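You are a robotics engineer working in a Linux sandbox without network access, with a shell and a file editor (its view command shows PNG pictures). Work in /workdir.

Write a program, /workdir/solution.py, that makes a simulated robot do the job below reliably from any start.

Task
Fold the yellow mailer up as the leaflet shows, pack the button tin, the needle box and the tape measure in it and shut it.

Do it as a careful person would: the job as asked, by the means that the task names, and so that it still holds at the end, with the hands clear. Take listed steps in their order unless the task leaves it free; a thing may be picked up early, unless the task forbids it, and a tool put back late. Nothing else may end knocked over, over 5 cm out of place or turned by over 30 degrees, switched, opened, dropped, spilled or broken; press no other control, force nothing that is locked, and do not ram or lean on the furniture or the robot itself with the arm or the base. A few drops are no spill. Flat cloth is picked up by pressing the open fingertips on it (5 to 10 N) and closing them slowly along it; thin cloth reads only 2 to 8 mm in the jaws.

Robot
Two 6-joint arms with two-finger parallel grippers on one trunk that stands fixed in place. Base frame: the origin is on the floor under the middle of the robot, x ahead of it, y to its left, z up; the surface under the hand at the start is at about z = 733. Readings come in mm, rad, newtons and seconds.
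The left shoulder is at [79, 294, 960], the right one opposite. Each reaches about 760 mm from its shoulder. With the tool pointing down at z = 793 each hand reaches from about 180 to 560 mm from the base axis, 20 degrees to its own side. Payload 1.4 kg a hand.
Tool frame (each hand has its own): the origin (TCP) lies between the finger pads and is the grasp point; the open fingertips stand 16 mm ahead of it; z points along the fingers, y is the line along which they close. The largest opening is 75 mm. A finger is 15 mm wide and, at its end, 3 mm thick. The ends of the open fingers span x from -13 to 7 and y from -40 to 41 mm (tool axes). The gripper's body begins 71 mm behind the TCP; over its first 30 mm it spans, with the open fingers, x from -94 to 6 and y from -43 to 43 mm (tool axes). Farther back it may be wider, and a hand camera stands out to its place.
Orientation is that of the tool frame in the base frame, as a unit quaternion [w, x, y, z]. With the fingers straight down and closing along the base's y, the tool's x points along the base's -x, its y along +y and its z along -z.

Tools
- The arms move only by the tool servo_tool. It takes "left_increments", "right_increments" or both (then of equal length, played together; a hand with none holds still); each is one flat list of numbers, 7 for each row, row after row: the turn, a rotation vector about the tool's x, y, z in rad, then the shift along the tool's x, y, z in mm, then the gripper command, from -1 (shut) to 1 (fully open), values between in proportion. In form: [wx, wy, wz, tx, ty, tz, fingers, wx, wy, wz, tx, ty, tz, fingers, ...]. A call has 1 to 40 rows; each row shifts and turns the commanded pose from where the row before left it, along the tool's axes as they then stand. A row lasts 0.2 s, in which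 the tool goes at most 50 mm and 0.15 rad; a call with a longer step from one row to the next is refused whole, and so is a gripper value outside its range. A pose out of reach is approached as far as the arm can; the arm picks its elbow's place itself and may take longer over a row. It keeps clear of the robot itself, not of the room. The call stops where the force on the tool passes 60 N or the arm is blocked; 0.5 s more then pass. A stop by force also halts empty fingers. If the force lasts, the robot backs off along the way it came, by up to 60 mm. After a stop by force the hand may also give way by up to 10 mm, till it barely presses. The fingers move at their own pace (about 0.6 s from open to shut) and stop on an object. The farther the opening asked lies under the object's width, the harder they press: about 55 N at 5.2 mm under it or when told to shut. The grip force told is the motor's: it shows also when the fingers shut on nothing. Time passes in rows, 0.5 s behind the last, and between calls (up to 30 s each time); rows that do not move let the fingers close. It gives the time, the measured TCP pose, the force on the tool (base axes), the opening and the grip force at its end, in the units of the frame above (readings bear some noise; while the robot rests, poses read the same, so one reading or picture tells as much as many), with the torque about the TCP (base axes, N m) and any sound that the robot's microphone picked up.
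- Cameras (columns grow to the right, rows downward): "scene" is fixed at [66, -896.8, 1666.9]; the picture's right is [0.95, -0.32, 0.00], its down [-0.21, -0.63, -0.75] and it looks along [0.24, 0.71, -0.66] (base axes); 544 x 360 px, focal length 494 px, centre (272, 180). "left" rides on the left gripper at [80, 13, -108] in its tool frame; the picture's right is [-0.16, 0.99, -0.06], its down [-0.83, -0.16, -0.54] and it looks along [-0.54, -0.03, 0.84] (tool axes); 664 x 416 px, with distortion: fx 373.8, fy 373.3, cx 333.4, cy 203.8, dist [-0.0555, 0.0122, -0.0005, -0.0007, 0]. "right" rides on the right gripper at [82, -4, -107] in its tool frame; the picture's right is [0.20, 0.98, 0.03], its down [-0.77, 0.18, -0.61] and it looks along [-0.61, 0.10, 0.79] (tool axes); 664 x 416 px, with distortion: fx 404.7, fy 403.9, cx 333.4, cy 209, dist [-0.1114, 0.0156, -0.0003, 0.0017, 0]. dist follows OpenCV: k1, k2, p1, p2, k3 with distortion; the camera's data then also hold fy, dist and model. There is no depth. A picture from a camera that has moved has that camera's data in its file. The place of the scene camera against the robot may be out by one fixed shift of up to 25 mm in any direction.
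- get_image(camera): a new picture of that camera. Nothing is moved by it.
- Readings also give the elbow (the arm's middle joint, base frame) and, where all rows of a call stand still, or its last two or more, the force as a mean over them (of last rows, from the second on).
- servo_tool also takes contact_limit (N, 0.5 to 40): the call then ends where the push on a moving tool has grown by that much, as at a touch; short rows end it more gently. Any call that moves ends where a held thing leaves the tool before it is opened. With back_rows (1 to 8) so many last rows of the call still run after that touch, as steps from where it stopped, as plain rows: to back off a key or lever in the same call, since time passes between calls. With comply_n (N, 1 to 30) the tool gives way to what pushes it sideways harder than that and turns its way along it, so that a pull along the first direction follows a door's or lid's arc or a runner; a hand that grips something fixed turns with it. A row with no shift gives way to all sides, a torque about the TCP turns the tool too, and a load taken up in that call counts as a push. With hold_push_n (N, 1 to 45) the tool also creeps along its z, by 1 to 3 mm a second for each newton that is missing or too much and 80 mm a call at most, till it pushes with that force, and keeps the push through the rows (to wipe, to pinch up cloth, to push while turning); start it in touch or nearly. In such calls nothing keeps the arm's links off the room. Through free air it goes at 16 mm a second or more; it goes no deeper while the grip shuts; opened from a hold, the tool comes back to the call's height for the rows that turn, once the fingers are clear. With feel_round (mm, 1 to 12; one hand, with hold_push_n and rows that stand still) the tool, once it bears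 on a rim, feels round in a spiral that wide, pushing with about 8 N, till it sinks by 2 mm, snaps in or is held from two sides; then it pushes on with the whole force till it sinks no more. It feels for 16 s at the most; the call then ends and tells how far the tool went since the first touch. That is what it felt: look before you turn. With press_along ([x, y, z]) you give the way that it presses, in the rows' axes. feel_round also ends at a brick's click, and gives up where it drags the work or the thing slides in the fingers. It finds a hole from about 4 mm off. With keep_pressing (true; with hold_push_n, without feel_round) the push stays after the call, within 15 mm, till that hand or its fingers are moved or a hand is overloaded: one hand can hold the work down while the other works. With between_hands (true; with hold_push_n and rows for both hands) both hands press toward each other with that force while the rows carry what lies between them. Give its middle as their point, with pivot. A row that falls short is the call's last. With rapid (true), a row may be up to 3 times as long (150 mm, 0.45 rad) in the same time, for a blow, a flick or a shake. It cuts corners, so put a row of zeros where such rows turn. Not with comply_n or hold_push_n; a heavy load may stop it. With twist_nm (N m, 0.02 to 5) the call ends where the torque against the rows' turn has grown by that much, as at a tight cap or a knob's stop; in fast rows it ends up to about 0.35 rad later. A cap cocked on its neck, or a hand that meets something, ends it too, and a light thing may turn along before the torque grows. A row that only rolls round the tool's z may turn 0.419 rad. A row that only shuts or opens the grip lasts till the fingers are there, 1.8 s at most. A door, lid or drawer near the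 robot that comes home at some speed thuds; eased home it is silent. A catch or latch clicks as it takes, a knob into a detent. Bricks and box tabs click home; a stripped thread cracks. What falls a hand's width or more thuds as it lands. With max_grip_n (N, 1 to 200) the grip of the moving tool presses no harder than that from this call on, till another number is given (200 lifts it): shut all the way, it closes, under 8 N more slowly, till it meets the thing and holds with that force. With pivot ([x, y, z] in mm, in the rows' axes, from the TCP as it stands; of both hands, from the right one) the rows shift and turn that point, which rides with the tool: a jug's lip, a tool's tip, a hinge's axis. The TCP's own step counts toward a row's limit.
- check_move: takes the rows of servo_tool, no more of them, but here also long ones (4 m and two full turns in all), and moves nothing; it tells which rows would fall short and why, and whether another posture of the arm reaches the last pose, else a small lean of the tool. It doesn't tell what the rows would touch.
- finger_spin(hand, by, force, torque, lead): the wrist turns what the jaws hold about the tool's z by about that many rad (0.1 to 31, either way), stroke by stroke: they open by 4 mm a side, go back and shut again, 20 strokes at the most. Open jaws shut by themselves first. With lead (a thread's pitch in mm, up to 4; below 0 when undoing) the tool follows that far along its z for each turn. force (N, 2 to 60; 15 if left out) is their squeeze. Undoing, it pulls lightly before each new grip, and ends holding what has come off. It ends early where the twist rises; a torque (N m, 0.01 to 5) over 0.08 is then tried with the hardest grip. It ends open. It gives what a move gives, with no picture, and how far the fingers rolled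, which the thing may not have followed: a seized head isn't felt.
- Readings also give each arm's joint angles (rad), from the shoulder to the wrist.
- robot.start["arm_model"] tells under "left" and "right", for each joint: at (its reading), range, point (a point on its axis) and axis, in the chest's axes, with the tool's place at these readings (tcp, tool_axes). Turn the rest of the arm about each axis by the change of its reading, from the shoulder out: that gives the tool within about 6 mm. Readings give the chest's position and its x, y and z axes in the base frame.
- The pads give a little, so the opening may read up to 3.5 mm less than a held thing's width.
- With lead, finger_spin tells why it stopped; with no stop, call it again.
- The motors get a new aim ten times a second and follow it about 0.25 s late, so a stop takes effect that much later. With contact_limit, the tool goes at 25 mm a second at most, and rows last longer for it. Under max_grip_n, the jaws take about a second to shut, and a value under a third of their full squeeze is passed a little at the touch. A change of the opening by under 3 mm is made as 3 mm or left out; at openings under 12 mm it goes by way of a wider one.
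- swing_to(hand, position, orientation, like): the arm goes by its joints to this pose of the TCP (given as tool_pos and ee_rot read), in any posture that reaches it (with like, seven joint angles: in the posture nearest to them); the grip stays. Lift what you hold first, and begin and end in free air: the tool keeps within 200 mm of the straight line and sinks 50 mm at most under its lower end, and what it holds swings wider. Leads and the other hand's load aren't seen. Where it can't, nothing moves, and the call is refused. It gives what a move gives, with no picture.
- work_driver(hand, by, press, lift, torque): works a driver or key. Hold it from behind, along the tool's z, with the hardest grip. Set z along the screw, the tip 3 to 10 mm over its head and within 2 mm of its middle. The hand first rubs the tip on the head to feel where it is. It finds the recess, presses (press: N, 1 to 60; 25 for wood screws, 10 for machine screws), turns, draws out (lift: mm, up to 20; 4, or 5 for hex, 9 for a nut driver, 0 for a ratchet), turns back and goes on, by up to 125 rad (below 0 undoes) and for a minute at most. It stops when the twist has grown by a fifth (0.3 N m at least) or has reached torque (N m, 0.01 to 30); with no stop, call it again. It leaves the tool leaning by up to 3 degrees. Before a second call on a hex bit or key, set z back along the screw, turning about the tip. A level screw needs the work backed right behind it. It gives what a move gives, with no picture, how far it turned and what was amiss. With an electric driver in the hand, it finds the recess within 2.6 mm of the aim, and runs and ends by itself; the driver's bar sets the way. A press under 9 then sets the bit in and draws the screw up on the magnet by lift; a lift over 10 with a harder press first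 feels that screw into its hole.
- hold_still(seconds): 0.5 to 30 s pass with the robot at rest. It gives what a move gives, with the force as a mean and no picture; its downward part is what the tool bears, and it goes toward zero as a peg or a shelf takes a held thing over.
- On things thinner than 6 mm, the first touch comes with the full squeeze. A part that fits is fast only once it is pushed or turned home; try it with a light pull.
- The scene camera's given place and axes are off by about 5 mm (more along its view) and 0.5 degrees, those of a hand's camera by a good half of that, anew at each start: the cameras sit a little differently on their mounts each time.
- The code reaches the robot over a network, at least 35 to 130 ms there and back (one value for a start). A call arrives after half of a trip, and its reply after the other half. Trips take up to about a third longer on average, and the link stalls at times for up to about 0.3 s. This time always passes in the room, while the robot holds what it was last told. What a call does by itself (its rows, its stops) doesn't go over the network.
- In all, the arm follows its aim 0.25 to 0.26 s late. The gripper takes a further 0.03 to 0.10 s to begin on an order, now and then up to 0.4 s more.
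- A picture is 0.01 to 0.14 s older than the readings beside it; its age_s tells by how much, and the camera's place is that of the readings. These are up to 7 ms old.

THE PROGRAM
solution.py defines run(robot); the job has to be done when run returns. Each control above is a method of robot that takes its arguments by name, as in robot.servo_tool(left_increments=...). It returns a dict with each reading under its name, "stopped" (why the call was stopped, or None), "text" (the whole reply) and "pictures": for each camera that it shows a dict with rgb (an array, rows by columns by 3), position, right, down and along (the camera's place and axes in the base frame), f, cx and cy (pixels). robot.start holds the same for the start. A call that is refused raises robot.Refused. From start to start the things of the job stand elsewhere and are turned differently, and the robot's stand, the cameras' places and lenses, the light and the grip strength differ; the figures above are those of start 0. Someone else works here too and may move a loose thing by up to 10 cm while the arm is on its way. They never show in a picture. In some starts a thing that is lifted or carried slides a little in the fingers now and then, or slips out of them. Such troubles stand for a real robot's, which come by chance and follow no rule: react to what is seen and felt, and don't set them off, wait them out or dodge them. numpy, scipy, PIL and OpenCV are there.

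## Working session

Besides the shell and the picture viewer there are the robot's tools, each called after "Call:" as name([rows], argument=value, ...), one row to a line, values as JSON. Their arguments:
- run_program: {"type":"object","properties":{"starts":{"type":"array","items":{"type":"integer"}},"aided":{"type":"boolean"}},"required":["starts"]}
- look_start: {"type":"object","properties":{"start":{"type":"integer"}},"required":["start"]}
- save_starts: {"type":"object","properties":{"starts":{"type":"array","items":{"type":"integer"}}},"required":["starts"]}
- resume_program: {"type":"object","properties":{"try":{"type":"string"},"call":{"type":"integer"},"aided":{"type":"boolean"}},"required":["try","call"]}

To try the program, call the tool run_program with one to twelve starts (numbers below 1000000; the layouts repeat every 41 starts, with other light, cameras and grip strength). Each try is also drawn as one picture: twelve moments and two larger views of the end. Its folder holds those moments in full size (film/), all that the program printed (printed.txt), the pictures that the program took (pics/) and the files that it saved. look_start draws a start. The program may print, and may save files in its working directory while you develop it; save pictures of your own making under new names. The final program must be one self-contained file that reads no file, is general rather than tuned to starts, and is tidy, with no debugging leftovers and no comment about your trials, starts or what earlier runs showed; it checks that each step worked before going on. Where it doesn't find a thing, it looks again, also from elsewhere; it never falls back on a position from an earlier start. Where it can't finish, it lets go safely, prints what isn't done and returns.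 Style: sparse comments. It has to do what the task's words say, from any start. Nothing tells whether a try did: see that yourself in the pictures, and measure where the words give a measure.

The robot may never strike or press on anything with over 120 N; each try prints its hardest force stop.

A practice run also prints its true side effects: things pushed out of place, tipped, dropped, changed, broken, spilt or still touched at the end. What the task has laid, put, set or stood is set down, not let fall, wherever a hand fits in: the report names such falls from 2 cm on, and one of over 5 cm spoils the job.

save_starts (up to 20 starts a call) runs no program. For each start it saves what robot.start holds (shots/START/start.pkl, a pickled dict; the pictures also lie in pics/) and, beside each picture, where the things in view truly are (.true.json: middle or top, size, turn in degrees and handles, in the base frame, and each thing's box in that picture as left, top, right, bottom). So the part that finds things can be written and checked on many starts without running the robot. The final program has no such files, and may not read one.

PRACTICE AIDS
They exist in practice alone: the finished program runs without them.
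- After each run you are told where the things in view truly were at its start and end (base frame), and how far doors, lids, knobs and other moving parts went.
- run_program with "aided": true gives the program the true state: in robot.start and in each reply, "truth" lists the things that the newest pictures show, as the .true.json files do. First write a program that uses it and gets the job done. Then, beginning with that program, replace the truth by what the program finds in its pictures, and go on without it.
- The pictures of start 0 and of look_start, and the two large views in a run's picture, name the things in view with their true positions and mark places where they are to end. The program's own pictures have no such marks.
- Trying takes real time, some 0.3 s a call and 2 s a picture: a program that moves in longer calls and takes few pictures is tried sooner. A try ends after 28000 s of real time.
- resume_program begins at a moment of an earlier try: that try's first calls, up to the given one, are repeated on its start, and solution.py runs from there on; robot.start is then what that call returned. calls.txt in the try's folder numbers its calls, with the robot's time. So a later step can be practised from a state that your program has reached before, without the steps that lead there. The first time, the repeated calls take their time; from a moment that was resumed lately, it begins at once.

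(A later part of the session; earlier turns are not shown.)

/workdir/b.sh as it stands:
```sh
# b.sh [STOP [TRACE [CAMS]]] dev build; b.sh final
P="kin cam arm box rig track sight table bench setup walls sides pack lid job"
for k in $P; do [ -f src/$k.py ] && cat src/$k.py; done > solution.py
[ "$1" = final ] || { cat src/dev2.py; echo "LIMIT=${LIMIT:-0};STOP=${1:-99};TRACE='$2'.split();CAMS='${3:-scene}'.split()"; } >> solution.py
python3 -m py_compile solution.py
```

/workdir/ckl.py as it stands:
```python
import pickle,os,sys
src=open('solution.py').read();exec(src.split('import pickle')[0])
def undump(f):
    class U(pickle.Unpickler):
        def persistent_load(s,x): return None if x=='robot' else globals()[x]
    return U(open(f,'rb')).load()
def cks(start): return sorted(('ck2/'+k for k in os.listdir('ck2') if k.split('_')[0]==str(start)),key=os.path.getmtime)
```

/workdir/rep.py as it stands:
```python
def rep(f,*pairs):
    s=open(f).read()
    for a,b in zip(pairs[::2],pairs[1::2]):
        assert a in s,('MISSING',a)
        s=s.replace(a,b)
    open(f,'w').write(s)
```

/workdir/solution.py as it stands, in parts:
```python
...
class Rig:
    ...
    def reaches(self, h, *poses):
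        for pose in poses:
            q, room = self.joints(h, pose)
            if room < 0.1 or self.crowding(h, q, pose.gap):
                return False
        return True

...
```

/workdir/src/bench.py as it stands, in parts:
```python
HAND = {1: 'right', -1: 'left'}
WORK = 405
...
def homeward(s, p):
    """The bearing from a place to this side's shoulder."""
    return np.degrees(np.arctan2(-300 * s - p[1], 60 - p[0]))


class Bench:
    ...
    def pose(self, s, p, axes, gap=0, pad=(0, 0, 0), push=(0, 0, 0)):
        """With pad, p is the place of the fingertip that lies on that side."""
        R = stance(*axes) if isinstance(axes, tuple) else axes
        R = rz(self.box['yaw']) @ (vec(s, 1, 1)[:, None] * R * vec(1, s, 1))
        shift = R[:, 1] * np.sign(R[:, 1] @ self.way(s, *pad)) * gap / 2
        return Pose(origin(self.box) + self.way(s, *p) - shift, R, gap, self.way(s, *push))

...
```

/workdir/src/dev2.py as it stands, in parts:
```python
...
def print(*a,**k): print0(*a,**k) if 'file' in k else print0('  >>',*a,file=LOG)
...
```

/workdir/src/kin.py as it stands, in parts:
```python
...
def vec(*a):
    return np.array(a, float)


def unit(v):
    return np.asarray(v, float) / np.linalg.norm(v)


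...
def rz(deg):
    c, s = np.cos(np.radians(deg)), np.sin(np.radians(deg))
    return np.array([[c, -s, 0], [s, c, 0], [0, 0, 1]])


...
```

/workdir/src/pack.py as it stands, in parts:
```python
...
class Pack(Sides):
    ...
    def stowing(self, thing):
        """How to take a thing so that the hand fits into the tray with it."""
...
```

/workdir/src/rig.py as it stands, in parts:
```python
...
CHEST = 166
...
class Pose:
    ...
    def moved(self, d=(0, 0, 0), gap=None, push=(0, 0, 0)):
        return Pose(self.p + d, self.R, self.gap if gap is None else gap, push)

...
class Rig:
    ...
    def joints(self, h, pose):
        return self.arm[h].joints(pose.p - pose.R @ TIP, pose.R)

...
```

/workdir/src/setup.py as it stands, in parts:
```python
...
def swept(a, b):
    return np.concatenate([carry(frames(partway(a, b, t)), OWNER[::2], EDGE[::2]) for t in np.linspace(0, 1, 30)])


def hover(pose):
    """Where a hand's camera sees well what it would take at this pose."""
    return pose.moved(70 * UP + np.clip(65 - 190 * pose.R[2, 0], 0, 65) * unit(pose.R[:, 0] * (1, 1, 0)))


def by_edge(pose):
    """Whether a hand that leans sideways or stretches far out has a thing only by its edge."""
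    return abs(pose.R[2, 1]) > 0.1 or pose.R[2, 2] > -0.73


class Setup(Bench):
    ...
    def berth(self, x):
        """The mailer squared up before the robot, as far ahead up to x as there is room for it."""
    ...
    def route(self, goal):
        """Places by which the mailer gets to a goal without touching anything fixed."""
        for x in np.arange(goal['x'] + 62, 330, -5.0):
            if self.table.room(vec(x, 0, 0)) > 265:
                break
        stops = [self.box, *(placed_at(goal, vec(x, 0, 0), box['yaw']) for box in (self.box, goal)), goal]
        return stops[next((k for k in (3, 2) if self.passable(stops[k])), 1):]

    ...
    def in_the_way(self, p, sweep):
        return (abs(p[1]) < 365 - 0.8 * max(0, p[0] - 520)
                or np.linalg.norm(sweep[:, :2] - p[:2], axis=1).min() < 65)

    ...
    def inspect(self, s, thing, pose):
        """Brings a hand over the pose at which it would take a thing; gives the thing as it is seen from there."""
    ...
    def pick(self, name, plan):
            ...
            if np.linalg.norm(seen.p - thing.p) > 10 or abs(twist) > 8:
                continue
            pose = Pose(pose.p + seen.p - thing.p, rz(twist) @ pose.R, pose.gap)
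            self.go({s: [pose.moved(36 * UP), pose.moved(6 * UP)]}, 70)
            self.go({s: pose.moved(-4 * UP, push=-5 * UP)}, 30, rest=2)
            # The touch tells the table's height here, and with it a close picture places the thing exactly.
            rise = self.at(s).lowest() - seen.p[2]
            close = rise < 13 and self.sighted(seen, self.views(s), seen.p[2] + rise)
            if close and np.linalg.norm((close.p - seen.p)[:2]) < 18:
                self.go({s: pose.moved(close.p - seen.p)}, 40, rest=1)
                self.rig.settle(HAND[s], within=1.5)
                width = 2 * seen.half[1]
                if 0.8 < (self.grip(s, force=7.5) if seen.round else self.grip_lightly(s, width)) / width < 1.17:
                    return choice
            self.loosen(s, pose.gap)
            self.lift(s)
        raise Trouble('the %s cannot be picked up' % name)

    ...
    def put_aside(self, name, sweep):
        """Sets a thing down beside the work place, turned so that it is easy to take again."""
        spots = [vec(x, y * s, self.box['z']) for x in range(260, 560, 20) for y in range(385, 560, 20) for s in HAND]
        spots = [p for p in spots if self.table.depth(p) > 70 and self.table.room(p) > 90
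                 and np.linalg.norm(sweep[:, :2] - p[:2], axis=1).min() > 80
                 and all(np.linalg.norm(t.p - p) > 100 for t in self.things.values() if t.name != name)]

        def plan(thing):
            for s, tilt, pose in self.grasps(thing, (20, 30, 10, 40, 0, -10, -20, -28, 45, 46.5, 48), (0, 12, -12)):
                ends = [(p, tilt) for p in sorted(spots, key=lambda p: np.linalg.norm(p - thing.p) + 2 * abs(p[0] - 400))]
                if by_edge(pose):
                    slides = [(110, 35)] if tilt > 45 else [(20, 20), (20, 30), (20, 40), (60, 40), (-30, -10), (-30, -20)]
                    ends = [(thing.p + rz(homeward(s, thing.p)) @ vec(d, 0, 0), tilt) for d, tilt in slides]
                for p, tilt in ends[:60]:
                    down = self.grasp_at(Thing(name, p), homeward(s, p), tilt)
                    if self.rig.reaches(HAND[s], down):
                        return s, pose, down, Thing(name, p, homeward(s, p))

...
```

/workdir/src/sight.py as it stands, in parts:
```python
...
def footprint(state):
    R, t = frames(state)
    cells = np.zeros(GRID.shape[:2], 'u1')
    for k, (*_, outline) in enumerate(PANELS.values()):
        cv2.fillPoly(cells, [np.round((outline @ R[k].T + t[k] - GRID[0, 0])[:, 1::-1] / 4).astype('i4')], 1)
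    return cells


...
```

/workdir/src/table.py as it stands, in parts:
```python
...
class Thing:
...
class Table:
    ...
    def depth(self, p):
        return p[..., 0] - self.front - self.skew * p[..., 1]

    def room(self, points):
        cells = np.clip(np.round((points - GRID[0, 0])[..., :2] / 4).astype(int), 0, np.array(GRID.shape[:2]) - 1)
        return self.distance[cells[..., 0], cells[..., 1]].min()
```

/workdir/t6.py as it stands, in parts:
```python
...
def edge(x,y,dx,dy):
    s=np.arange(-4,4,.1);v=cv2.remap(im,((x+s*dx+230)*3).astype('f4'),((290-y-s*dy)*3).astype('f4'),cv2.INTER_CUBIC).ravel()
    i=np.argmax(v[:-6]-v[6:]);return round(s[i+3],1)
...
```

Call:
resume_program(try="153_start65", call=626, aided=true)

```text
start 65: the program ran to its end; ended at 1232 s after 147 calls; force stops 0; side effects: none; picture: runs/160_start65/film.png
truly, at the start (base frame, mm): yellow mailer middle [481.0, 20.0, 725.0], turned -135.0 degrees; button tin middle [678.0, 237.0, 736.0], turned 68.0 degrees; yellow mailer inside top [484.0, 17.0, 727.0], turned -135.0 degrees; needle box middle [512.0, 388.0, 734.0], turned 97.0 degrees; tape measure middle [700.0, -249.0, 733.0], turned 133.0 degrees; yellow mailer right inner wall middle [350.0, -114.0, 725.0], turned to 0.0 degrees (shut 90.0, open 0.0); yellow mailer right wall top middle [371.0, -92.0, 725.0], turned to 0.0 degrees (shut 90.0, open 0.0); yellow mailer right outer wall middle [393.0, -70.0, 725.0], turned to -0.0 degrees (shut 90.0, open 0.0); yellow mailer right front ear middle [336.0, -7.0, 725.0], turned to -0.0 degrees (shut 90.0, open 0.0); yellow mailer right back ear middle [457.0, -126.0, 725.0], turned to 0.0 degrees (shut 90.0, open 0.0); yellow mailer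 front wall middle [420.0, 80.0, 725.0], turned to 0.0 degrees (shut 90.0, open 0.0); yellow mailer back wall middle [543.0, -41.0, 725.0], turned to -0.0 degrees (shut 90.0, open 0.0); yellow mailer right lid wing middle [529.0, -178.0, 725.0], turned to 0.0 degrees (shut 90.0, open 0.0); yellow mailer lid middle [603.0, -101.0, 725.0], turned to -0.0 degrees (shut 90.0, open 0.0); yellow mailer left front ear middle [505.0, 166.0, 725.0], turned to -0.0 degrees (shut 90.0, open 0.0); yellow mailer left outer wall middle [570.0, 109.0, 725.0], turned to -0.0 degrees (shut 90.0, open 0.0)
truly, at the end (base frame, mm): yellow mailer middle [408.0, -6.0, 725.0], turned -88.0 degrees; button tin middle [775.0, 279.0, 736.0], turned 73.0 degrees; yellow mailer inside top [412.0, -6.0, 727.0], turned -88.0 degrees; needle box middle [512.0, 388.0, 734.0], turned 97.0 degrees; tape measure middle [405.0, -401.0, 733.0], turned 116.0 degrees; yellow mailer left wall top middle [405.0, 89.0, 780.0], turned to 93.6 degrees (shut 90.0, open 0.0); yellow mailer left lid wing middle [465.0, 103.0, 839.0], turned to 0.0 degrees (shut 90.0, open 0.0); yellow mailer right wall top middle [411.0, -101.0, 780.0], turned to 92.5 degrees (shut 90.0, open 0.0); yellow mailer right front ear middle [378.0, -102.0, 752.0], turned to 89.5 degrees (shut 90.0, open 0.0); yellow mailer left outer wall middle [405.0, 93.0, 753.0], turned to 89.5 degrees (shut 90.0, open 0.0); yellow mailer right lid wing middle [472.0, -111.0, 839.0], turned to 0.0 degrees (shut 90.0, open 0.0); yellow mailer left inner wall middle [405.0, 85.0, 753.0], turned to 85.6 degrees (shut 90.0, open 0.0); yellow mailer right outer wall middle [411.0, -104.0, 753.0], turned to 89.5 degrees (shut 90.0, open 0.0); yellow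 mailer right inner wall middle [411.0, -97.0, 753.0], turned to 86.7 degrees (shut 90.0, open 0.0); yellow mailer front wall middle [349.0, -8.0, 753.0], turned to 89.4 degrees (shut 90.0, open 0.0); yellow mailer tuck flap middle [470.0, -4.0, 919.0], turned to -0.0 degrees (shut 90.0, open 0.0)
truly, parts that move: yellow mailer right inner wall turns from 90 (shut) to 0 (open) degrees: 0 at the start, 0 to 109.5 on the way, 86.7 at the end; yellow mailer right wall top turns from 90 (shut) to 0 (open) degrees: 0 at the start, 0 to 99.3 on the way, 92.5 at the end; yellow mailer right outer wall turns from 90 (shut) to 0 (open) degrees: -0 at the start, -0 to 90.5 on the way, 89.5 at the end; yellow mailer right front ear turns from 90 (shut) to 0 (open) degrees: -0 at the start, -26.4 to 156 on the way, 89.5 at the end; yellow mailer right back ear turns from 90 (shut) to 0 (open) degrees: 0 at the start, 0 to 154.3 on the way, 89.5 at the end; yellow mailer front wall turns from 90 (shut) to 0 (open) degrees: 0 at the start, 0 to 145.7 on the way, 89.4 at the end; yellow mailer back wall turns from 90 (shut) to 0 (open) degrees: -0 at the start, -0 to 89.7 on the way, 89.6 at the end; yellow mailer right lid wing turns from 90 (shut) to 0 (open) degrees: 0 at the start, 0 to 0 on the way, 0 at the end
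```

```bash
cd /workdir && for r in $(ls runs | tail -1); do cut -c1-150 runs/$r/log.txt | tail -n +3; done
```

```text
resumed /workdir/ck2/65_320.7_163.5_891.3_383.1_-106.3_806.0_945.7.pkl [ 675.   290.6  818.3  308.1 -381.1  891.4 1021.8]
 578 1036s look_round 833 0.84: box(406,4,-87) err(2,0,0)
 583   button tin (748,300,722) seen (744,305,721,20) true(748,300,736,70,0)
 587   button tin (744,305,721) seen (728,302,724,24) true(748,300,736,70,0)
 602   button tin (744,305,721) seen (754,304,721,-1) true(760,295,736,70,0)
 607   button tin (754,304,721) seen (755,302,721,-5) true(760,295,736,70,0)
 611   button tin (755,302,721) seen (743,301,725,-4) true(760,295,736,70,0)
 626   button tin (755,302,721) seen (769,293,721,8) true(771,289,736,73,0)
 658   button tin (760,296,721) seen (768,294,721,9) true(771,289,736,73,0)
  >> trouble: the button tin is out of reach
 673 1174s look_round 831 0.84: box(407,4,-87) err(2,0,0)
 678   button tin (768,294,721) seen (769,293,721,7) true(771,289,736,73,0)
  >> trouble: the button tin is out of reach
 693 1203s look_round 835 0.85: box(407,4,-87) err(2,0,0)
 698   button tin (769,293,721) seen (770,294,721,3) true(771,289,736,73,0)
  >> trouble: the button tin is out of reach
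FAILED
 712 1231s end: box(407,4,-87) err(2,0,0)
real 140s
```

```bash
cd /workdir && python3 - <<'E'
from rep import rep
rep('src/setup.py','''def by_edge(pose):
    """Whether a hand that leans sideways or stretches far out has a thing only by its edge."""
    return abs(pose.R[2, 1]) > 0.1 or pose.R[2, 2] > -0.73
''','''def stretched(pose):
    return pose.R[2, 2] > -0.73


def by_edge(pose):
    """A hand that leans sideways or stretches far out has a thing only by its edge, and can only slide it."""
    return abs(pose.R[2, 1]) > 0.1 or stretched(pose)
''','''            if close and np.linalg.norm((close.p - seen.p)[:2]) < 18:
''','''            if close and stretched(pose):
                # From so low a picture tells only the bearing, so the hand goes as far out as it can.
                ahead = unit(pose.R[:, 2] * (1, 1, 0))
                close.p += (10 - (close.p - seen.p) @ ahead) * ahead
                for _ in range(15):
                    close.p -= ahead * (self.rig.joints(HAND[s], pose.moved(close.p - seen.p))[1] < 0.03)
            if close and np.linalg.norm((close.p - seen.p)[:2]) < 18:
''')
E
touch ck2/65_*_945.7.pkl; LIMIT=200 sh b.sh -1 "last"
```

```text
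(no output)
```

Call:
resume_program(try="153_start65", call=626, aided=true)

```text
start 65: the program ran to its end; ended at 1130 s after 73 calls; force stops 0; side effects: none; picture: runs/161_start65/film.png
truly, at the start (base frame, mm): yellow mailer middle [481.0, 20.0, 725.0], turned -135.0 degrees; button tin middle [678.0, 237.0, 736.0], turned 68.0 degrees; yellow mailer inside top [484.0, 17.0, 727.0], turned -135.0 degrees; needle box middle [512.0, 388.0, 734.0], turned 97.0 degrees; tape measure middle [700.0, -249.0, 733.0], turned 133.0 degrees; yellow mailer right inner wall middle [350.0, -114.0, 725.0], turned to 0.0 degrees (shut 90.0, open 0.0); yellow mailer right wall top middle [371.0, -92.0, 725.0], turned to 0.0 degrees (shut 90.0, open 0.0); yellow mailer right outer wall middle [393.0, -70.0, 725.0], turned to -0.0 degrees (shut 90.0, open 0.0); yellow mailer right front ear middle [336.0, -7.0, 725.0], turned to -0.0 degrees (shut 90.0, open 0.0); yellow mailer right back ear middle [457.0, -126.0, 725.0], turned to 0.0 degrees (shut 90.0, open 0.0); yellow mailer front wall middle [420.0, 80.0, 725.0], turned to 0.0 degrees (shut 90.0, open 0.0); yellow mailer back wall middle [543.0, -41.0, 725.0], turned to -0.0 degrees (shut 90.0, open 0.0); yellow mailer right lid wing middle [529.0, -178.0, 725.0], turned to 0.0 degrees (shut 90.0, open 0.0); yellow mailer lid middle [603.0, -101.0, 725.0], turned to -0.0 degrees (shut 90.0, open 0.0); yellow mailer left front ear middle [505.0, 166.0, 725.0], turned to -0.0 degrees (shut 90.0, open 0.0); yellow mailer left outer wall middle [570.0, 109.0, 725.0], turned to -0.0 degrees (shut 90.0, open 0.0)
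truly, at the end (base frame, mm): yellow mailer middle [409.0, -6.0, 725.0], turned -88.0 degrees; button tin middle [425.0, 51.0, 739.0], turned -15.0 degrees; yellow mailer inside top [413.0, -6.0, 727.0], turned -88.0 degrees; needle box middle [512.0, 388.0, 734.0], turned 97.0 degrees; tape measure middle [405.0, -401.0, 733.0], turned 116.0 degrees; yellow mailer right wall top middle [412.0, -101.0, 780.0], turned to 92.5 degrees (shut 90.0, open 0.0); yellow mailer lid middle [469.0, -4.0, 838.0], turned to -1.0 degrees (shut 90.0, open 0.0); yellow mailer right lid wing middle [474.0, -111.0, 839.0], turned to 0.0 degrees (shut 90.0, open 0.0); yellow mailer right inner wall middle [412.0, -98.0, 753.0], turned to 86.7 degrees (shut 90.0, open 0.0); yellow mailer right outer wall middle [412.0, -105.0, 753.0], turned to 89.5 degrees (shut 90.0, open 0.0); yellow mailer right front ear middle [379.0, -103.0, 752.0], turned to 89.5 degrees (shut 90.0, open 0.0); yellow mailer front wall middle [349.0, -9.0, 753.0], turned to 89.4 degrees (shut 90.0, open 0.0); yellow mailer tuck flap middle [472.0, -4.0, 919.0], turned to -0.0 degrees (shut 90.0, open 0.0); yellow mailer back wall middle [468.0, -4.0, 753.0], turned to 89.6 degrees (shut 90.0, open 0.0); yellow mailer left wall top middle [405.0, 89.0, 780.0], turned to 93.6 degrees (shut 90.0, open 0.0); yellow mailer left lid wing middle [465.0, 103.0, 839.0], turned to 0.0 degrees (shut 90.0, open 0.0)
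truly, parts that move: yellow mailer right inner wall turns from 90 (shut) to 0 (open) degrees: 0 at the start, 0 to 86.7 on the way, 86.7 at the end; yellow mailer right wall top turns from 90 (shut) to 0 (open) degrees: 0 at the start, 0 to 92.5 on the way, 92.5 at the end; yellow mailer right outer wall turns from 90 (shut) to 0 (open) degrees: -0 at the start, -0 to 89.5 on the way, 89.5 at the end; yellow mailer right front ear turns from 90 (shut) to 0 (open) degrees: -0 at the start, -0 to 89.5 on the way, 89.5 at the end; yellow mailer right back ear turns from 90 (shut) to 0 (open) degrees: 0 at the start, 0 to 89.5 on the way, 89.5 at the end; yellow mailer front wall turns from 90 (shut) to 0 (open) degrees: 0 at the start, 0 to 89.4 on the way, 89.4 at the end; yellow mailer back wall turns from 90 (shut) to 0 (open) degrees: -0 at the start, -0 to 89.6 on the way, 89.6 at the end; yellow mailer right lid wing turns from 90 (shut) to 0 (open) degrees: 0 at the start, 0 to 0 on the way, 0 at the end
```

```bash
cd /workdir && for r in $(ls runs | tail -1); do cut -c1-150 runs/$r/log.txt | tail -n +3; done
```

```text
resumed /workdir/ck2/65_320.7_163.5_891.3_383.1_-106.3_806.0_945.7.pkl [ 675.   290.6  818.3  308.1 -381.1  891.4 1021.8]
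 578 1036s look_round 808 0.82: box(407,5,-87) err(2,0,0)
 583   button tin (748,300,722) seen (744,305,721,14) true(748,300,736,70,0)
 587   button tin (744,305,721) seen (724,303,724,17) true(748,300,736,70,0)
 597   button tin (638,300,722) seen (645,302,721,9) true(650,298,736,70,0)
 603 1075s look_round 860 0.87: box(407,4,-87) err(3,0,0)
 608   button tin (645,302,721) seen (644,301,721,9) true(650,298,736,70,0)
 612   button tin (644,301,721) seen (644,302,723,23) true(650,298,736,70,0)
 633 1123s look_round 794 0.80: box(408,5,-87) err(3,1,0)
 638 1130s pack: box(408,5,-87) err(2,1,0)
CK 12 pack button tin call 638
real 79s
```

```bash
cd /workdir && cat > c6.py <<'E'
from ckl import *
rng=np.random.default_rng(int(sys.argv[1]));seen=set();n=0;bad=[]
class Done(Exception): pass
for f in sorted(('ck2/'+k for k in os.listdir('ck2')),key=os.path.getmtime)[::-1][:1100]:
    j,i,d=undump(f);st=int(f[4:].split('_')[0])
    if i!=int(sys.argv[1]) or st%41 in seen or len(j.things)<3: continue
    seen.add(st%41);j.rig.chest=CHEST
    def pick(name,plan):
        c=plan(j.things[name])
        if c: raise Done(c)
    j.pick=pick;j.inspect=lambda s,t,p:t;j.push=lambda p:None
    E=swept(j.box,j.box)
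    sweep=E
    if i==1:
        stops=j.route(j.berth(WORK-8));sweep=np.concatenate([swept(a,b) for a,b in zip([j.box]+stops,stops)])
    for name,t in list(j.things.items()):
        if i==1 and not j.in_the_way(t.p,sweep): continue
        for _ in range(6):
            u=Thing(name,t.p+rz(rng.uniform(0,360))[0]*rng.uniform(40,100),t.yaw)
            if np.linalg.norm(E[:,:2]-u.p[:2],axis=1).min()<45 or j.table.depth(u.p)<35 or j.table.room(u.p)<35 or footprint(j.box)[int(u.p[0]/4),int((u.p[1]+700)/4)]: continue
            j.things[name]=u;n+=1;p=u.p.copy()
            try:
                if i==12 and j.stowing(u): continue
                j.put_aside(name,sweep)
            except Done as e:
                c=e.args[0]
                if i==12 and not by_edge(c[1]) and not j.stowing(c[3]): bad.append((st,name,p.round()[:2],'loop',c[3].p.round()))
            except Trouble as e: bad.append((st,name,p.round()[:2],int(u.yaw)))
        j.things[name]=t
print(i,len(seen),n,len(bad),*bad,sep='\n')
E
time (OMP_NUM_THREADS=1 timeout 560 python3 c6.py 1 > o1.txt & OMP_NUM_THREADS=1 timeout 560 python3 c6.py 12 > o2.txt; wait); cat o1.txt o2.txt
```

```text
9
36
401
1
(65, 'tape measure', array([ 762., -239.]), 0)
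9
35
609
14
(98, 'needle box', array([340., 354.]), 'loop', array([360., 385., 724.]))
(98, 'needle box', array([325., 431.]), 'loop', array([360., 385., 724.]))
(91, 'needle box', array([346., 427.]), 'loop', array([360., 385., 722.]))
(91, 'needle box', array([325., 378.]), 'loop', array([360., 385., 722.]))
(91, 'needle box', array([355., 416.]), 'loop', array([360., 385., 722.]))
(94, 'needle box', array([334., 417.]), 'loop', array([360., 385., 731.]))
(49, 'tape measure', array([ 760., -300.]), 0)
(88, 'needle box', array([339., 325.]), 'loop', array([360., 385., 718.]))
(88, 'needle box', array([334., 324.]), 'loop', array([360., 385., 718.]))
(86, 'needle box', array([324., 385.]), 'loop', array([360., 385., 722.]))
(86, 'needle box', array([304., 400.]), 'loop', array([360., 385., 722.]))
(86, 'needle box', array([340., 365.]), 'loop', array([360., 385., 722.]))
(75, 'needle box', array([345., 341.]), 'loop', array([360., 385., 732.]))
(75, 'needle box', array([336., 354.]), 'loop', array([360., 385., 732.]))
real	1m7.453s
user	1m30.286s
sys	0m0.548s
```

```bash
cd /workdir && cat > c7.py <<'E'
from ckl import *
seen=set();R={}
for f in sorted(('ck2/'+k for k in os.listdir('ck2')),key=os.path.getmtime)[::-1][:400]:
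    j,i,d=undump(f);st=int(f[4:].split('_')[0])
    if i!=12 or st in seen: continue
    seen.add(st);j.rig.chest=CHEST
    for name in('needle box','tape measure'):
        for s in HAND:
            for y in(385,445,505):
                for x in range(280,560,20):
                    p=vec(x,-s*y,j.box['z']);R.setdefault((name,y),{}).setdefault(x,[]).append(bool(j.stowing(Thing(name,p,homeward(s,p)))))
    if len(seen)==12: break
print(*range(280,560,20))
for k,r in R.items(): print(*['%3d'%sum(v) for v in r.values()],k)
E
time python3 c7.py
```

```text
280 300 320 340 360 380 400 420 440 460 480 500 520 540
  0   0   0   0   0  24  24  24  24  24  24  24  24  24 ('needle box', 385)
  0   0   0   0   4  24  24  24  24  24  24  24  24  24 ('needle box', 445)
  0   0   0   4  24  24  24  24  24  24  24  24  24  24 ('needle box', 505)
 24  24  24  24  24  24  24  24  24  24  24  24  24  24 ('tape measure', 385)
 24  24  24  24  24  24  24  24  24  24  24  24  24  24 ('tape measure', 445)
 24  24  24  24  24  24  24  24  24  24  24  24  24  24 ('tape measure', 505)
real	0m25.193s
user	0m25.288s
sys	0m0.060s
```

```bash
cd /workdir && python3 - <<'E'
from rep import rep
rep('src/setup.py','''                 and all(np.linalg.norm(t.p - p) > 100 for t in self.things.values() if t.name != name)]

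        def plan(thing):
''','''                 and all(np.linalg.norm(t.p - p) > (30 if t.name == name else 100) for t in self.things.values())]

        def plan(thing):
            # A long thing is stowed with the hand tilted, which needs room before the shoulder.
            spots.sort(key=lambda p: (p[0] < 400 and not thing.round, np.linalg.norm(p - thing.p) + 2 * abs(p[0] - 400)))
''','''ends = [(p, tilt) for p in sorted(spots, key=lambda p: np.linalg.norm(p - thing.p) + 2 * abs(p[0] - 400))]''','ends = [(p, tilt) for p in spots]',
'for p, tilt in ends[:60]:','for p, tilt in ends:')
E
sh b.sh final; time (OMP_NUM_THREADS=1 timeout 560 python3 c6.py 1 > o1.txt & OMP_NUM_THREADS=1 timeout 560 python3 c6.py 12 > o2.txt; wait); cat o1.txt o2.txt; wc solution.py; awk 'length>125' solution.py; python3 -m pyflakes solution.py 2>&1 | head; grep -n "open(\|imwrite\|pickle\|truth" solution.py; sed -n '/def fetch/,/^class Walls/p' solution.py
```

```text
9
36
401
1
(65, 'tape measure', array([ 762., -239.]), 0)
9
35
609
1
(49, 'tape measure', array([ 760., -300.]), 0)
  2078  13153 101256 solution.py
            thing = self.things[name] = self.inspect(s, thing, near if self.rig.reaches(HAND[s], hover(near)) else far) or thing
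python3.13: No module named pyflakes
    def fetch(self, s, thing):
        """Draws a thing that lies crosswise at arm's length nearer, with the fingertips behind its nearer end."""
        home, along = homeward(s, thing.p), rz(thing.yaw)[:, 0]
        inward = rz(home)[:, 0]
        end = thing.p + np.sign(along @ inward) * (thing.half[0] - thing.half[1]) * along
        for beyond, swing, tilt in ((38, 0, 42), (38, 70, 44), (38, -70, 44), (32, 70, 47), (32, -70, 47)):
            R = stance(home + s * swing, home + 180, tilt)
            path = [Pose(end + (d - beyond) * inward + 14 * UP, R, 0, inward - 1.2 * UP) for d in range(0, 81, 6)]
            if self.rig.reaches(HAND[s], path[0], path[0].moved(40 * UP), path[-1]) and self.spares_mailer(path[-1]):
                self.push({s: path})
                thing.p = thing.p + 30 * inward
                return
        raise Trouble('the %s is out of reach' % thing.name)

    def put_aside(self, name, sweep):
        """Sets a thing down beside the work place, turned so that it is easy to take again."""
        spots = [vec(x, y * s, self.box['z']) for x in range(260, 560, 20) for y in range(385, 560, 20) for s in HAND]
        spots = [p for p in spots if self.table.depth(p) > 70 and self.table.room(p) > 90
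                 and np.linalg.norm(sweep[:, :2] - p[:2], axis=1).min() > 80
                 and all(np.linalg.norm(t.p - p) > (30 if t.name == name else 100) for t in self.things.values())]

        def plan(thing):
            # A long thing is stowed with the hand tilted, which needs room before the shoulder.
            spots.sort(key=lambda p: (p[0] < 400 and not thing.round, np.linalg.norm(p - thing.p) + 2 * abs(p[0] - 400)))
            for s, tilt, pose in self.grasps(thing, (20, 30, 10, 40, 0, -10, -20, -28, 45, 46.5, 48), (0, 12, -12)):
                ends = [(p, tilt) for p in spots]
                if by_edge(pose):
                    slides = [(110, 35)] if tilt > 45 else [(20, 20), (20, 30), (20, 40), (60, 40), (-30, -10), (-30, -20)]
                    ends = [(thing.p + rz(homeward(s, thing.p)) @ vec(d, 0, 0), tilt) for d, tilt in slides]
                for p, tilt in ends:
                    down = self.grasp_at(Thing(name, p), homeward(s, p), tilt)
                    if self.rig.reaches(HAND[s], down):
                        return s, pose, down, Thing(name, p, homeward(s, p))

        choice = self.pick(name, plan)
        if not choice:
            thing = self.things[name]
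            s = 1 if thing.p[1] < 0 else -1
            near, far = (self.grasp_at(thing, homeward(s, thing.p), tilt) for tilt in (40, 52))
            thing = self.things[name] = self.inspect(s, thing, near if self.rig.reaches(HAND[s], hover(near)) else far) or thing
            return plan(thing) or self.fetch(s, thing)
        s, pose, down, self.things[name] = choice
        if by_edge(pose):
            self.go({s: self.level_way(s, down.moved(3 * UP))}, 50, rest=1)
        else:
            self.deliver(s, name, [down.moved(36 * UP), down.moved(8 * UP)], [down])
        self.loosen(s, pose.gap)
        self.go({s: [self.aim(s).moved(36 * UP), hover(self.aim(s))]})
        seen = self.sighted(self.things[name], self.views(s))
        if seen:
            self.things[name] = seen
        else:
            self.seek(name)


class Walls(Setup):
real	1m7.314s
user	1m31.371s
sys	0m0.222s
```

```bash
cd /workdir && python3 - <<'E'
from rep import rep
rep('src/setup.py','''            thing = self.things[name] = self.inspect(s, thing, near if self.rig.reaches(HAND[s], hover(near)) else far) or thing
''','''            pose = near if self.rig.reaches(HAND[s], hover(near)) else far
            thing = self.things[name] = self.inspect(s, thing, pose) or thing
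''')
E
sh b.sh final && cp solution.py keep/final2.py && cp -r src keep/src4; ls runs | sed 's/.*start//' | sort -nu | awk '$1>88' | tr '\n' ' '
```

```text
89 90 91 92 93 94 95 96 97 98 100 104 105 106 107 110 117 
```

Call:
run_program(starts=[99,101,102,103,108,109,111,112,113,114,115,116])

```text
start 99: the program ran to its end; ended at 1440 s after 924 calls; force stops 0; side effects: none; picture: runs/162_start99/film.png
truly, at the start (base frame, mm): yellow mailer middle [451.0, 70.0, 723.0], turned -163.0 degrees; button tin middle [537.0, 300.0, 733.0], turned -60.0 degrees; yellow mailer inside top [452.0, 66.0, 725.0], turned -163.0 degrees; needle box middle [421.0, -296.0, 731.0], turned -134.0 degrees; tape measure middle [348.0, 229.0, 732.0], turned -120.0 degrees; yellow mailer right back ear middle [359.0, -46.0, 723.0], turned to 0.0 degrees (shut 90.0, open 0.0); yellow mailer right lid wing middle [398.0, -127.0, 723.0], turned to 0.0 degrees (shut 90.0, open 0.0); yellow mailer right wall top middle [301.0, 25.0, 723.0], turned to -0.0 degrees (shut 90.0, open 0.0); yellow mailer right inner wall middle [272.0, 16.0, 723.0], turned to -0.0 degrees (shut 90.0, open 0.0); yellow mailer right outer wall middle [330.0, 34.0, 723.0], turned to -0.0 degrees (shut 90.0, open 0.0); yellow mailer back wall middle [476.0, -13.0, 723.0], turned to -0.0 degrees (shut 90.0, open 0.0); yellow mailer lid middle [500.0, -95.0, 723.0], turned to -0.0 degrees (shut 90.0, open 0.0); yellow mailer right front ear middle [311.0, 117.0, 723.0], turned to -0.0 degrees (shut 90.0, open 0.0); yellow mailer front wall middle [426.0, 152.0, 723.0], turned to 0.0 degrees (shut 90.0, open 0.0); yellow mailer tuck flap middle [523.0, -173.0, 723.0], turned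 to -0.0 degrees (shut 90.0, open 0.0); yellow mailer left front ear middle [543.0, 186.0, 723.0], turned to -0.0 degrees (shut 90.0, open 0.0)
truly, at the end (base frame, mm): yellow mailer middle [416.0, 6.0, 723.0], turned -88.0 degrees; yellow mailer left wall top middle [412.0, 101.0, 778.0], turned to 92.6 degrees (shut 90.0, open 0.0); yellow mailer right wall top middle [420.0, -89.0, 778.0], turned to 92.6 degrees (shut 90.0, open 0.0); yellow mailer left outer wall middle [412.0, 104.0, 751.0], turned to 89.5 degrees (shut 90.0, open 0.0); yellow mailer right outer wall middle [420.0, -93.0, 751.0], turned to 89.5 degrees (shut 90.0, open 0.0); yellow mailer left inner wall middle [413.0, 97.0, 751.0], turned to 86.6 degrees (shut 90.0, open 0.0); yellow mailer right lid wing middle [420.0, -82.0, 756.0], turned to 88.8 degrees (shut 90.0, open 0.0); yellow mailer right inner wall middle [420.0, -86.0, 751.0], turned to 86.7 degrees (shut 90.0, open 0.0); yellow mailer lid middle [417.0, 6.0, 776.0], turned to 91.5 degrees (shut 90.0, open 0.0); yellow mailer front wall middle [357.0, 3.0, 751.0], turned to 89.5 degrees (shut 90.0, open 0.0); yellow mailer back wall middle [475.0, 8.0, 751.0], turned to 90.8 degrees (shut 90.0, open 0.0)
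truly, parts that move: yellow mailer right back ear turns from 90 (shut) to 0 (open) degrees: 0 at the start, 0 to 152.1 on the way, 89.5 at the end; yellow mailer right lid wing turns from 90 (shut) to 0 (open) degrees: 0 at the start, 0 to 151 on the way, 88.8 at the end; yellow mailer right wall top turns from 90 (shut) to 0 (open) degrees: -0 at the start, -0 to 99.8 on the way, 92.6 at the end; yellow mailer right inner wall turns from 90 (shut) to 0 (open) degrees: -0 at the start, -0 to 109.2 on the way, 86.7 at the end; yellow mailer right outer wall turns from 90 (shut) to 0 (open) degrees: -0 at the start, -0 to 90.5 on the way, 89.5 at the end; yellow mailer back wall turns from 90 (shut) to 0 (open) degrees: -0 at the start, -0 to 91.4 on the way, 90.8 at the end; yellow mailer lid turns from 90 (shut) to 0 (open) degrees: -0 at the start, -1.5 to 91.5 on the way, 91.5 at the end; yellow mailer right front ear turns from 90 (shut) to 0 (open) degrees: -0 at the start, -27 to 150.3 on the way, 89.5 at the end
the mailer is folded, packed and shut

start 101: the program ran to its end; ended at 1802 s after 1200 calls; force stops 0; side effects: mk box flap is still touched; picture: runs/162_start101/film.png
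truly, at the start (base frame, mm): yellow mailer middle [435.0, -45.0, 732.0], turned -179.0 degrees; button tin middle [308.0, 271.0, 743.0], turned 62.0 degrees; yellow mailer inside top [435.0, -49.0, 734.0], turned -179.0 degrees; needle box middle [463.0, 244.0, 741.0], turned -2.0 degrees; tape measure middle [334.0, -390.0, 740.0], turned -166.0 degrees; yellow mailer right front ear middle [312.0, 38.0, 732.0], turned to -0.0 degrees (shut 90.0, open 0.0); yellow mailer front wall middle [433.0, 41.0, 732.0], turned to 0.0 degrees (shut 90.0, open 0.0); yellow mailer right inner wall middle [248.0, -49.0, 732.0], turned to 0.0 degrees (shut 90.0, open 0.0); yellow mailer right wall top middle [278.0, -48.0, 732.0], turned to 0.0 degrees (shut 90.0, open 0.0); yellow mailer right outer wall middle [309.0, -48.0, 732.0], turned to -0.0 degrees (shut 90.0, open 0.0); yellow mailer right back ear middle [316.0, -133.0, 732.0], turned to 0.0 degrees (shut 90.0, open 0.0); yellow mailer left front ear middle [554.0, 43.0, 732.0], turned to -0.0 degrees (shut 90.0, open 0.0); yellow mailer right lid wing middle [331.0, -220.0, 732.0], turned to 0.0 degrees (shut 90.0, open 0.0); yellow mailer back wall middle [437.0, -132.0, 732.0], turned to -0.0 degrees (shut 90.0, open 0.0); yellow mailer left outer wall middle [561.0, -42.0, 732.0], turned to -0.0 degrees (shut 90.0, open 0.0); yellow mailer lid middle [438.0, -216.0, 732.0], turned to -0.0 degrees (shut 90.0, open 0.0)
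truly, at the end (base frame, mm): yellow mailer middle [234.0, -30.0, 732.0], turned -90.0 degrees; yellow mailer right wall top middle [234.0, -125.0, 787.0], turned to 92.6 degrees (shut 90.0, open 0.0); yellow mailer right lid wing middle [230.0, -118.0, 783.0], turned to 88.3 degrees (shut 90.0, open 0.0); yellow mailer left wall top middle [234.0, 65.0, 787.0], turned to 92.4 degrees (shut 90.0, open 0.0); yellow mailer left lid wing middle [230.0, 58.0, 783.0], turned to 88.3 degrees (shut 90.0, open 0.0); yellow mailer right outer wall middle [234.0, -128.0, 760.0], turned to 89.5 degrees (shut 90.0, open 0.0); yellow mailer left outer wall middle [234.0, 69.0, 760.0], turned to 89.5 degrees (shut 90.0, open 0.0); yellow mailer lid middle [237.0, -30.0, 802.0], turned to 73.3 degrees (shut 90.0, open 0.0); yellow mailer tuck flap middle [165.0, -30.0, 800.0], turned to 63.4 degrees (shut 90.0, open 0.0); yellow mailer back wall middle [293.0, -30.0, 760.0], turned to 91.3 degrees (shut 90.0, open 0.0); yellow mailer front wall middle [175.0, -30.0, 759.0], turned to 90.5 degrees (shut 90.0, open 0.0)
truly, parts that move: yellow mailer right front ear turns from 90 (shut) to 0 (open) degrees: -0 at the start, -25.2 to 158.7 on the way, 89.5 at the end; yellow mailer front wall turns from 90 (shut) to 0 (open) degrees: 0 at the start, 0 to 145.3 on the way, 90.5 at the end; yellow mailer right inner wall turns from 90 (shut) to 0 (open) degrees: 0 at the start, 0 to 107.9 on the way, 86.7 at the end; yellow mailer right wall top turns from 90 (shut) to 0 (open) degrees: 0 at the start, 0 to 99.3 on the way, 92.6 at the end; yellow mailer right outer wall turns from 90 (shut) to 0 (open) degrees: -0 at the start, -0 to 91.1 on the way, 89.5 at the end; yellow mailer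 right back ear turns from 90 (shut) to 0 (open) degrees: 0 at the start, 0 to 152.4 on the way, 89.5 at the end; yellow mailer left front ear turns from 90 (shut) to 0 (open) degrees: -0 at the start, -25.2 to 155.4 on the way, 89.5 at the end; yellow mailer right lid wing turns from 90 (shut) to 0 (open) degrees: 0 at the start, 0 to 147.6 on the way, 88.3 at the end
trouble: the right hand fell short
trouble: the right hand fell short
trouble: the right hand fell short
not done: shutting the lid

start 102: the program ran to its end; ended at 1314 s after 843 calls; force stops 0; side effects: none; picture: runs/162_start102/film.png
truly, at the start (base frame, mm): yellow mailer middle [475.0, -38.0, 734.0], turned -60.0 degrees; button tin middle [456.0, -369.0, 744.0], turned 11.0 degrees; yellow mailer inside top [479.0, -36.0, 735.0], turned -60.0 degrees; needle box middle [430.0, 236.0, 741.0], turned -154.0 degrees; tape measure middle [365.0, 388.0, 741.0], turned -61.0 degrees; yellow mailer left inner wall middle [381.0, 124.0, 734.0], turned to 0.0 degrees (shut 90.0, open 0.0); yellow mailer left wall top middle [396.0, 98.0, 734.0], turned to 0.0 degrees (shut 90.0, open 0.0); yellow mailer left outer wall middle [412.0, 71.0, 734.0], turned to -0.0 degrees (shut 90.0, open 0.0); yellow mailer left back ear middle [488.0, 110.0, 734.0], turned to 0.0 degrees (shut 90.0, open 0.0); yellow mailer left front ear middle [341.0, 24.0, 734.0], turned to -0.0 degrees (shut 90.0, open 0.0); yellow mailer front wall middle [401.0, -81.0, 734.0], turned to 0.0 degrees (shut 90.0, open 0.0); yellow mailer left lid wing middle [571.0, 142.0, 734.0], turned to 0.0 degrees (shut 90.0, open 0.0); yellow mailer back wall middle [550.0, 6.0, 734.0], turned to -0.0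 degrees (shut 90.0, open 0.0); yellow mailer right front ear middle [463.0, -185.0, 734.0], turned to -0.0 degrees (shut 90.0, open 0.0); yellow mailer lid middle [624.0, 49.0, 734.0], turned to -0.0 degrees (shut 90.0, open 0.0); yellow mailer right outer wall middle [539.0, -147.0, 734.0], turned to -0.0 degrees (shut 90.0, open 0.0)
truly, at the end (base frame, mm): yellow mailer middle [412.0, 10.0, 734.0], turned -86.0 degrees; yellow mailer left wall top middle [405.0, 105.0, 788.0], turned to 92.7 degrees (shut 90.0, open 0.0); yellow mailer right wall top middle [419.0, -84.0, 789.0], turned to 92.0 degrees (shut 90.0, open 0.0); yellow mailer left outer wall middle [405.0, 109.0, 761.0], turned to 89.5 degrees (shut 90.0, open 0.0); yellow mailer left lid wing middle [406.0, 98.0, 766.0], turned to 88.9 degrees (shut 90.0, open 0.0); yellow mailer right outer wall middle [419.0, -88.0, 761.0], turned to 89.5 degrees (shut 90.0, open 0.0); yellow mailer right lid wing middle [418.0, -76.0, 766.0], turned to 91.4 degrees (shut 90.0, open 0.0); yellow mailer left inner wall middle [406.0, 102.0, 761.0], turned to 86.6 degrees (shut 90.0, open 0.0); yellow mailer right inner wall middle [418.0, -81.0, 761.0], turned to 87.3 degrees (shut 90.0, open 0.0); yellow mailer lid middle [413.0, 11.0, 786.0], turned to 91.2 degrees (shut 90.0, open 0.0); yellow mailer front wall middle [353.0, 6.0, 761.0], turned to 89.3 degrees (shut 90.0, open 0.0); yellow mailer back wall middle [470.0, 15.0, 761.0], turned to 91.1 degrees (shut 90.0, open 0.0)
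truly, parts that move: yellow mailer left inner wall turns from 90 (shut) to 0 (open) degrees: 0 at the start, 0 to 109.2 on the way, 86.6 at the end; yellow mailer left wall top turns from 90 (shut) to 0 (open) degrees: 0 at the start, 0 to 99.5 on the way, 92.7 at the end; yellow mailer left outer wall turns from 90 (shut) to 0 (open) degrees: -0 at the start, -0 to 90.5 on the way, 89.5 at the end; yellow mailer left back ear turns from 90 (shut) to 0 (open) degrees: 0 at the start, 0 to 154.2 on the way, 89.5 at the end; yellow mailer left front ear turns from 90 (shut) to 0 (open) degrees: -0 at the start, -31.3 to 160.7 on the way, 89.5 at the end; yellow mailer front wall turns from 90 (shut) to 0 (open) degrees: 0 at the start, 0 to 147.6 on the way, 89.3 at the end; yellow mailer left lid wing turns from 90 (shut) to 0 (open) degrees: 0 at the start, -0.6 to 150.4 on the way, 88.9 at the end; yellow mailer back wall turns from 90 (shut) to 0 (open) degrees: -0 at the start, -0 to 91.4 on the way, 91.1 at the end
the mailer is folded, packed and shut

start 103: the program ran to its end; ended at 1349 s after 868 calls; force stops 0; side effects: none; picture: runs/162_start103/film.png
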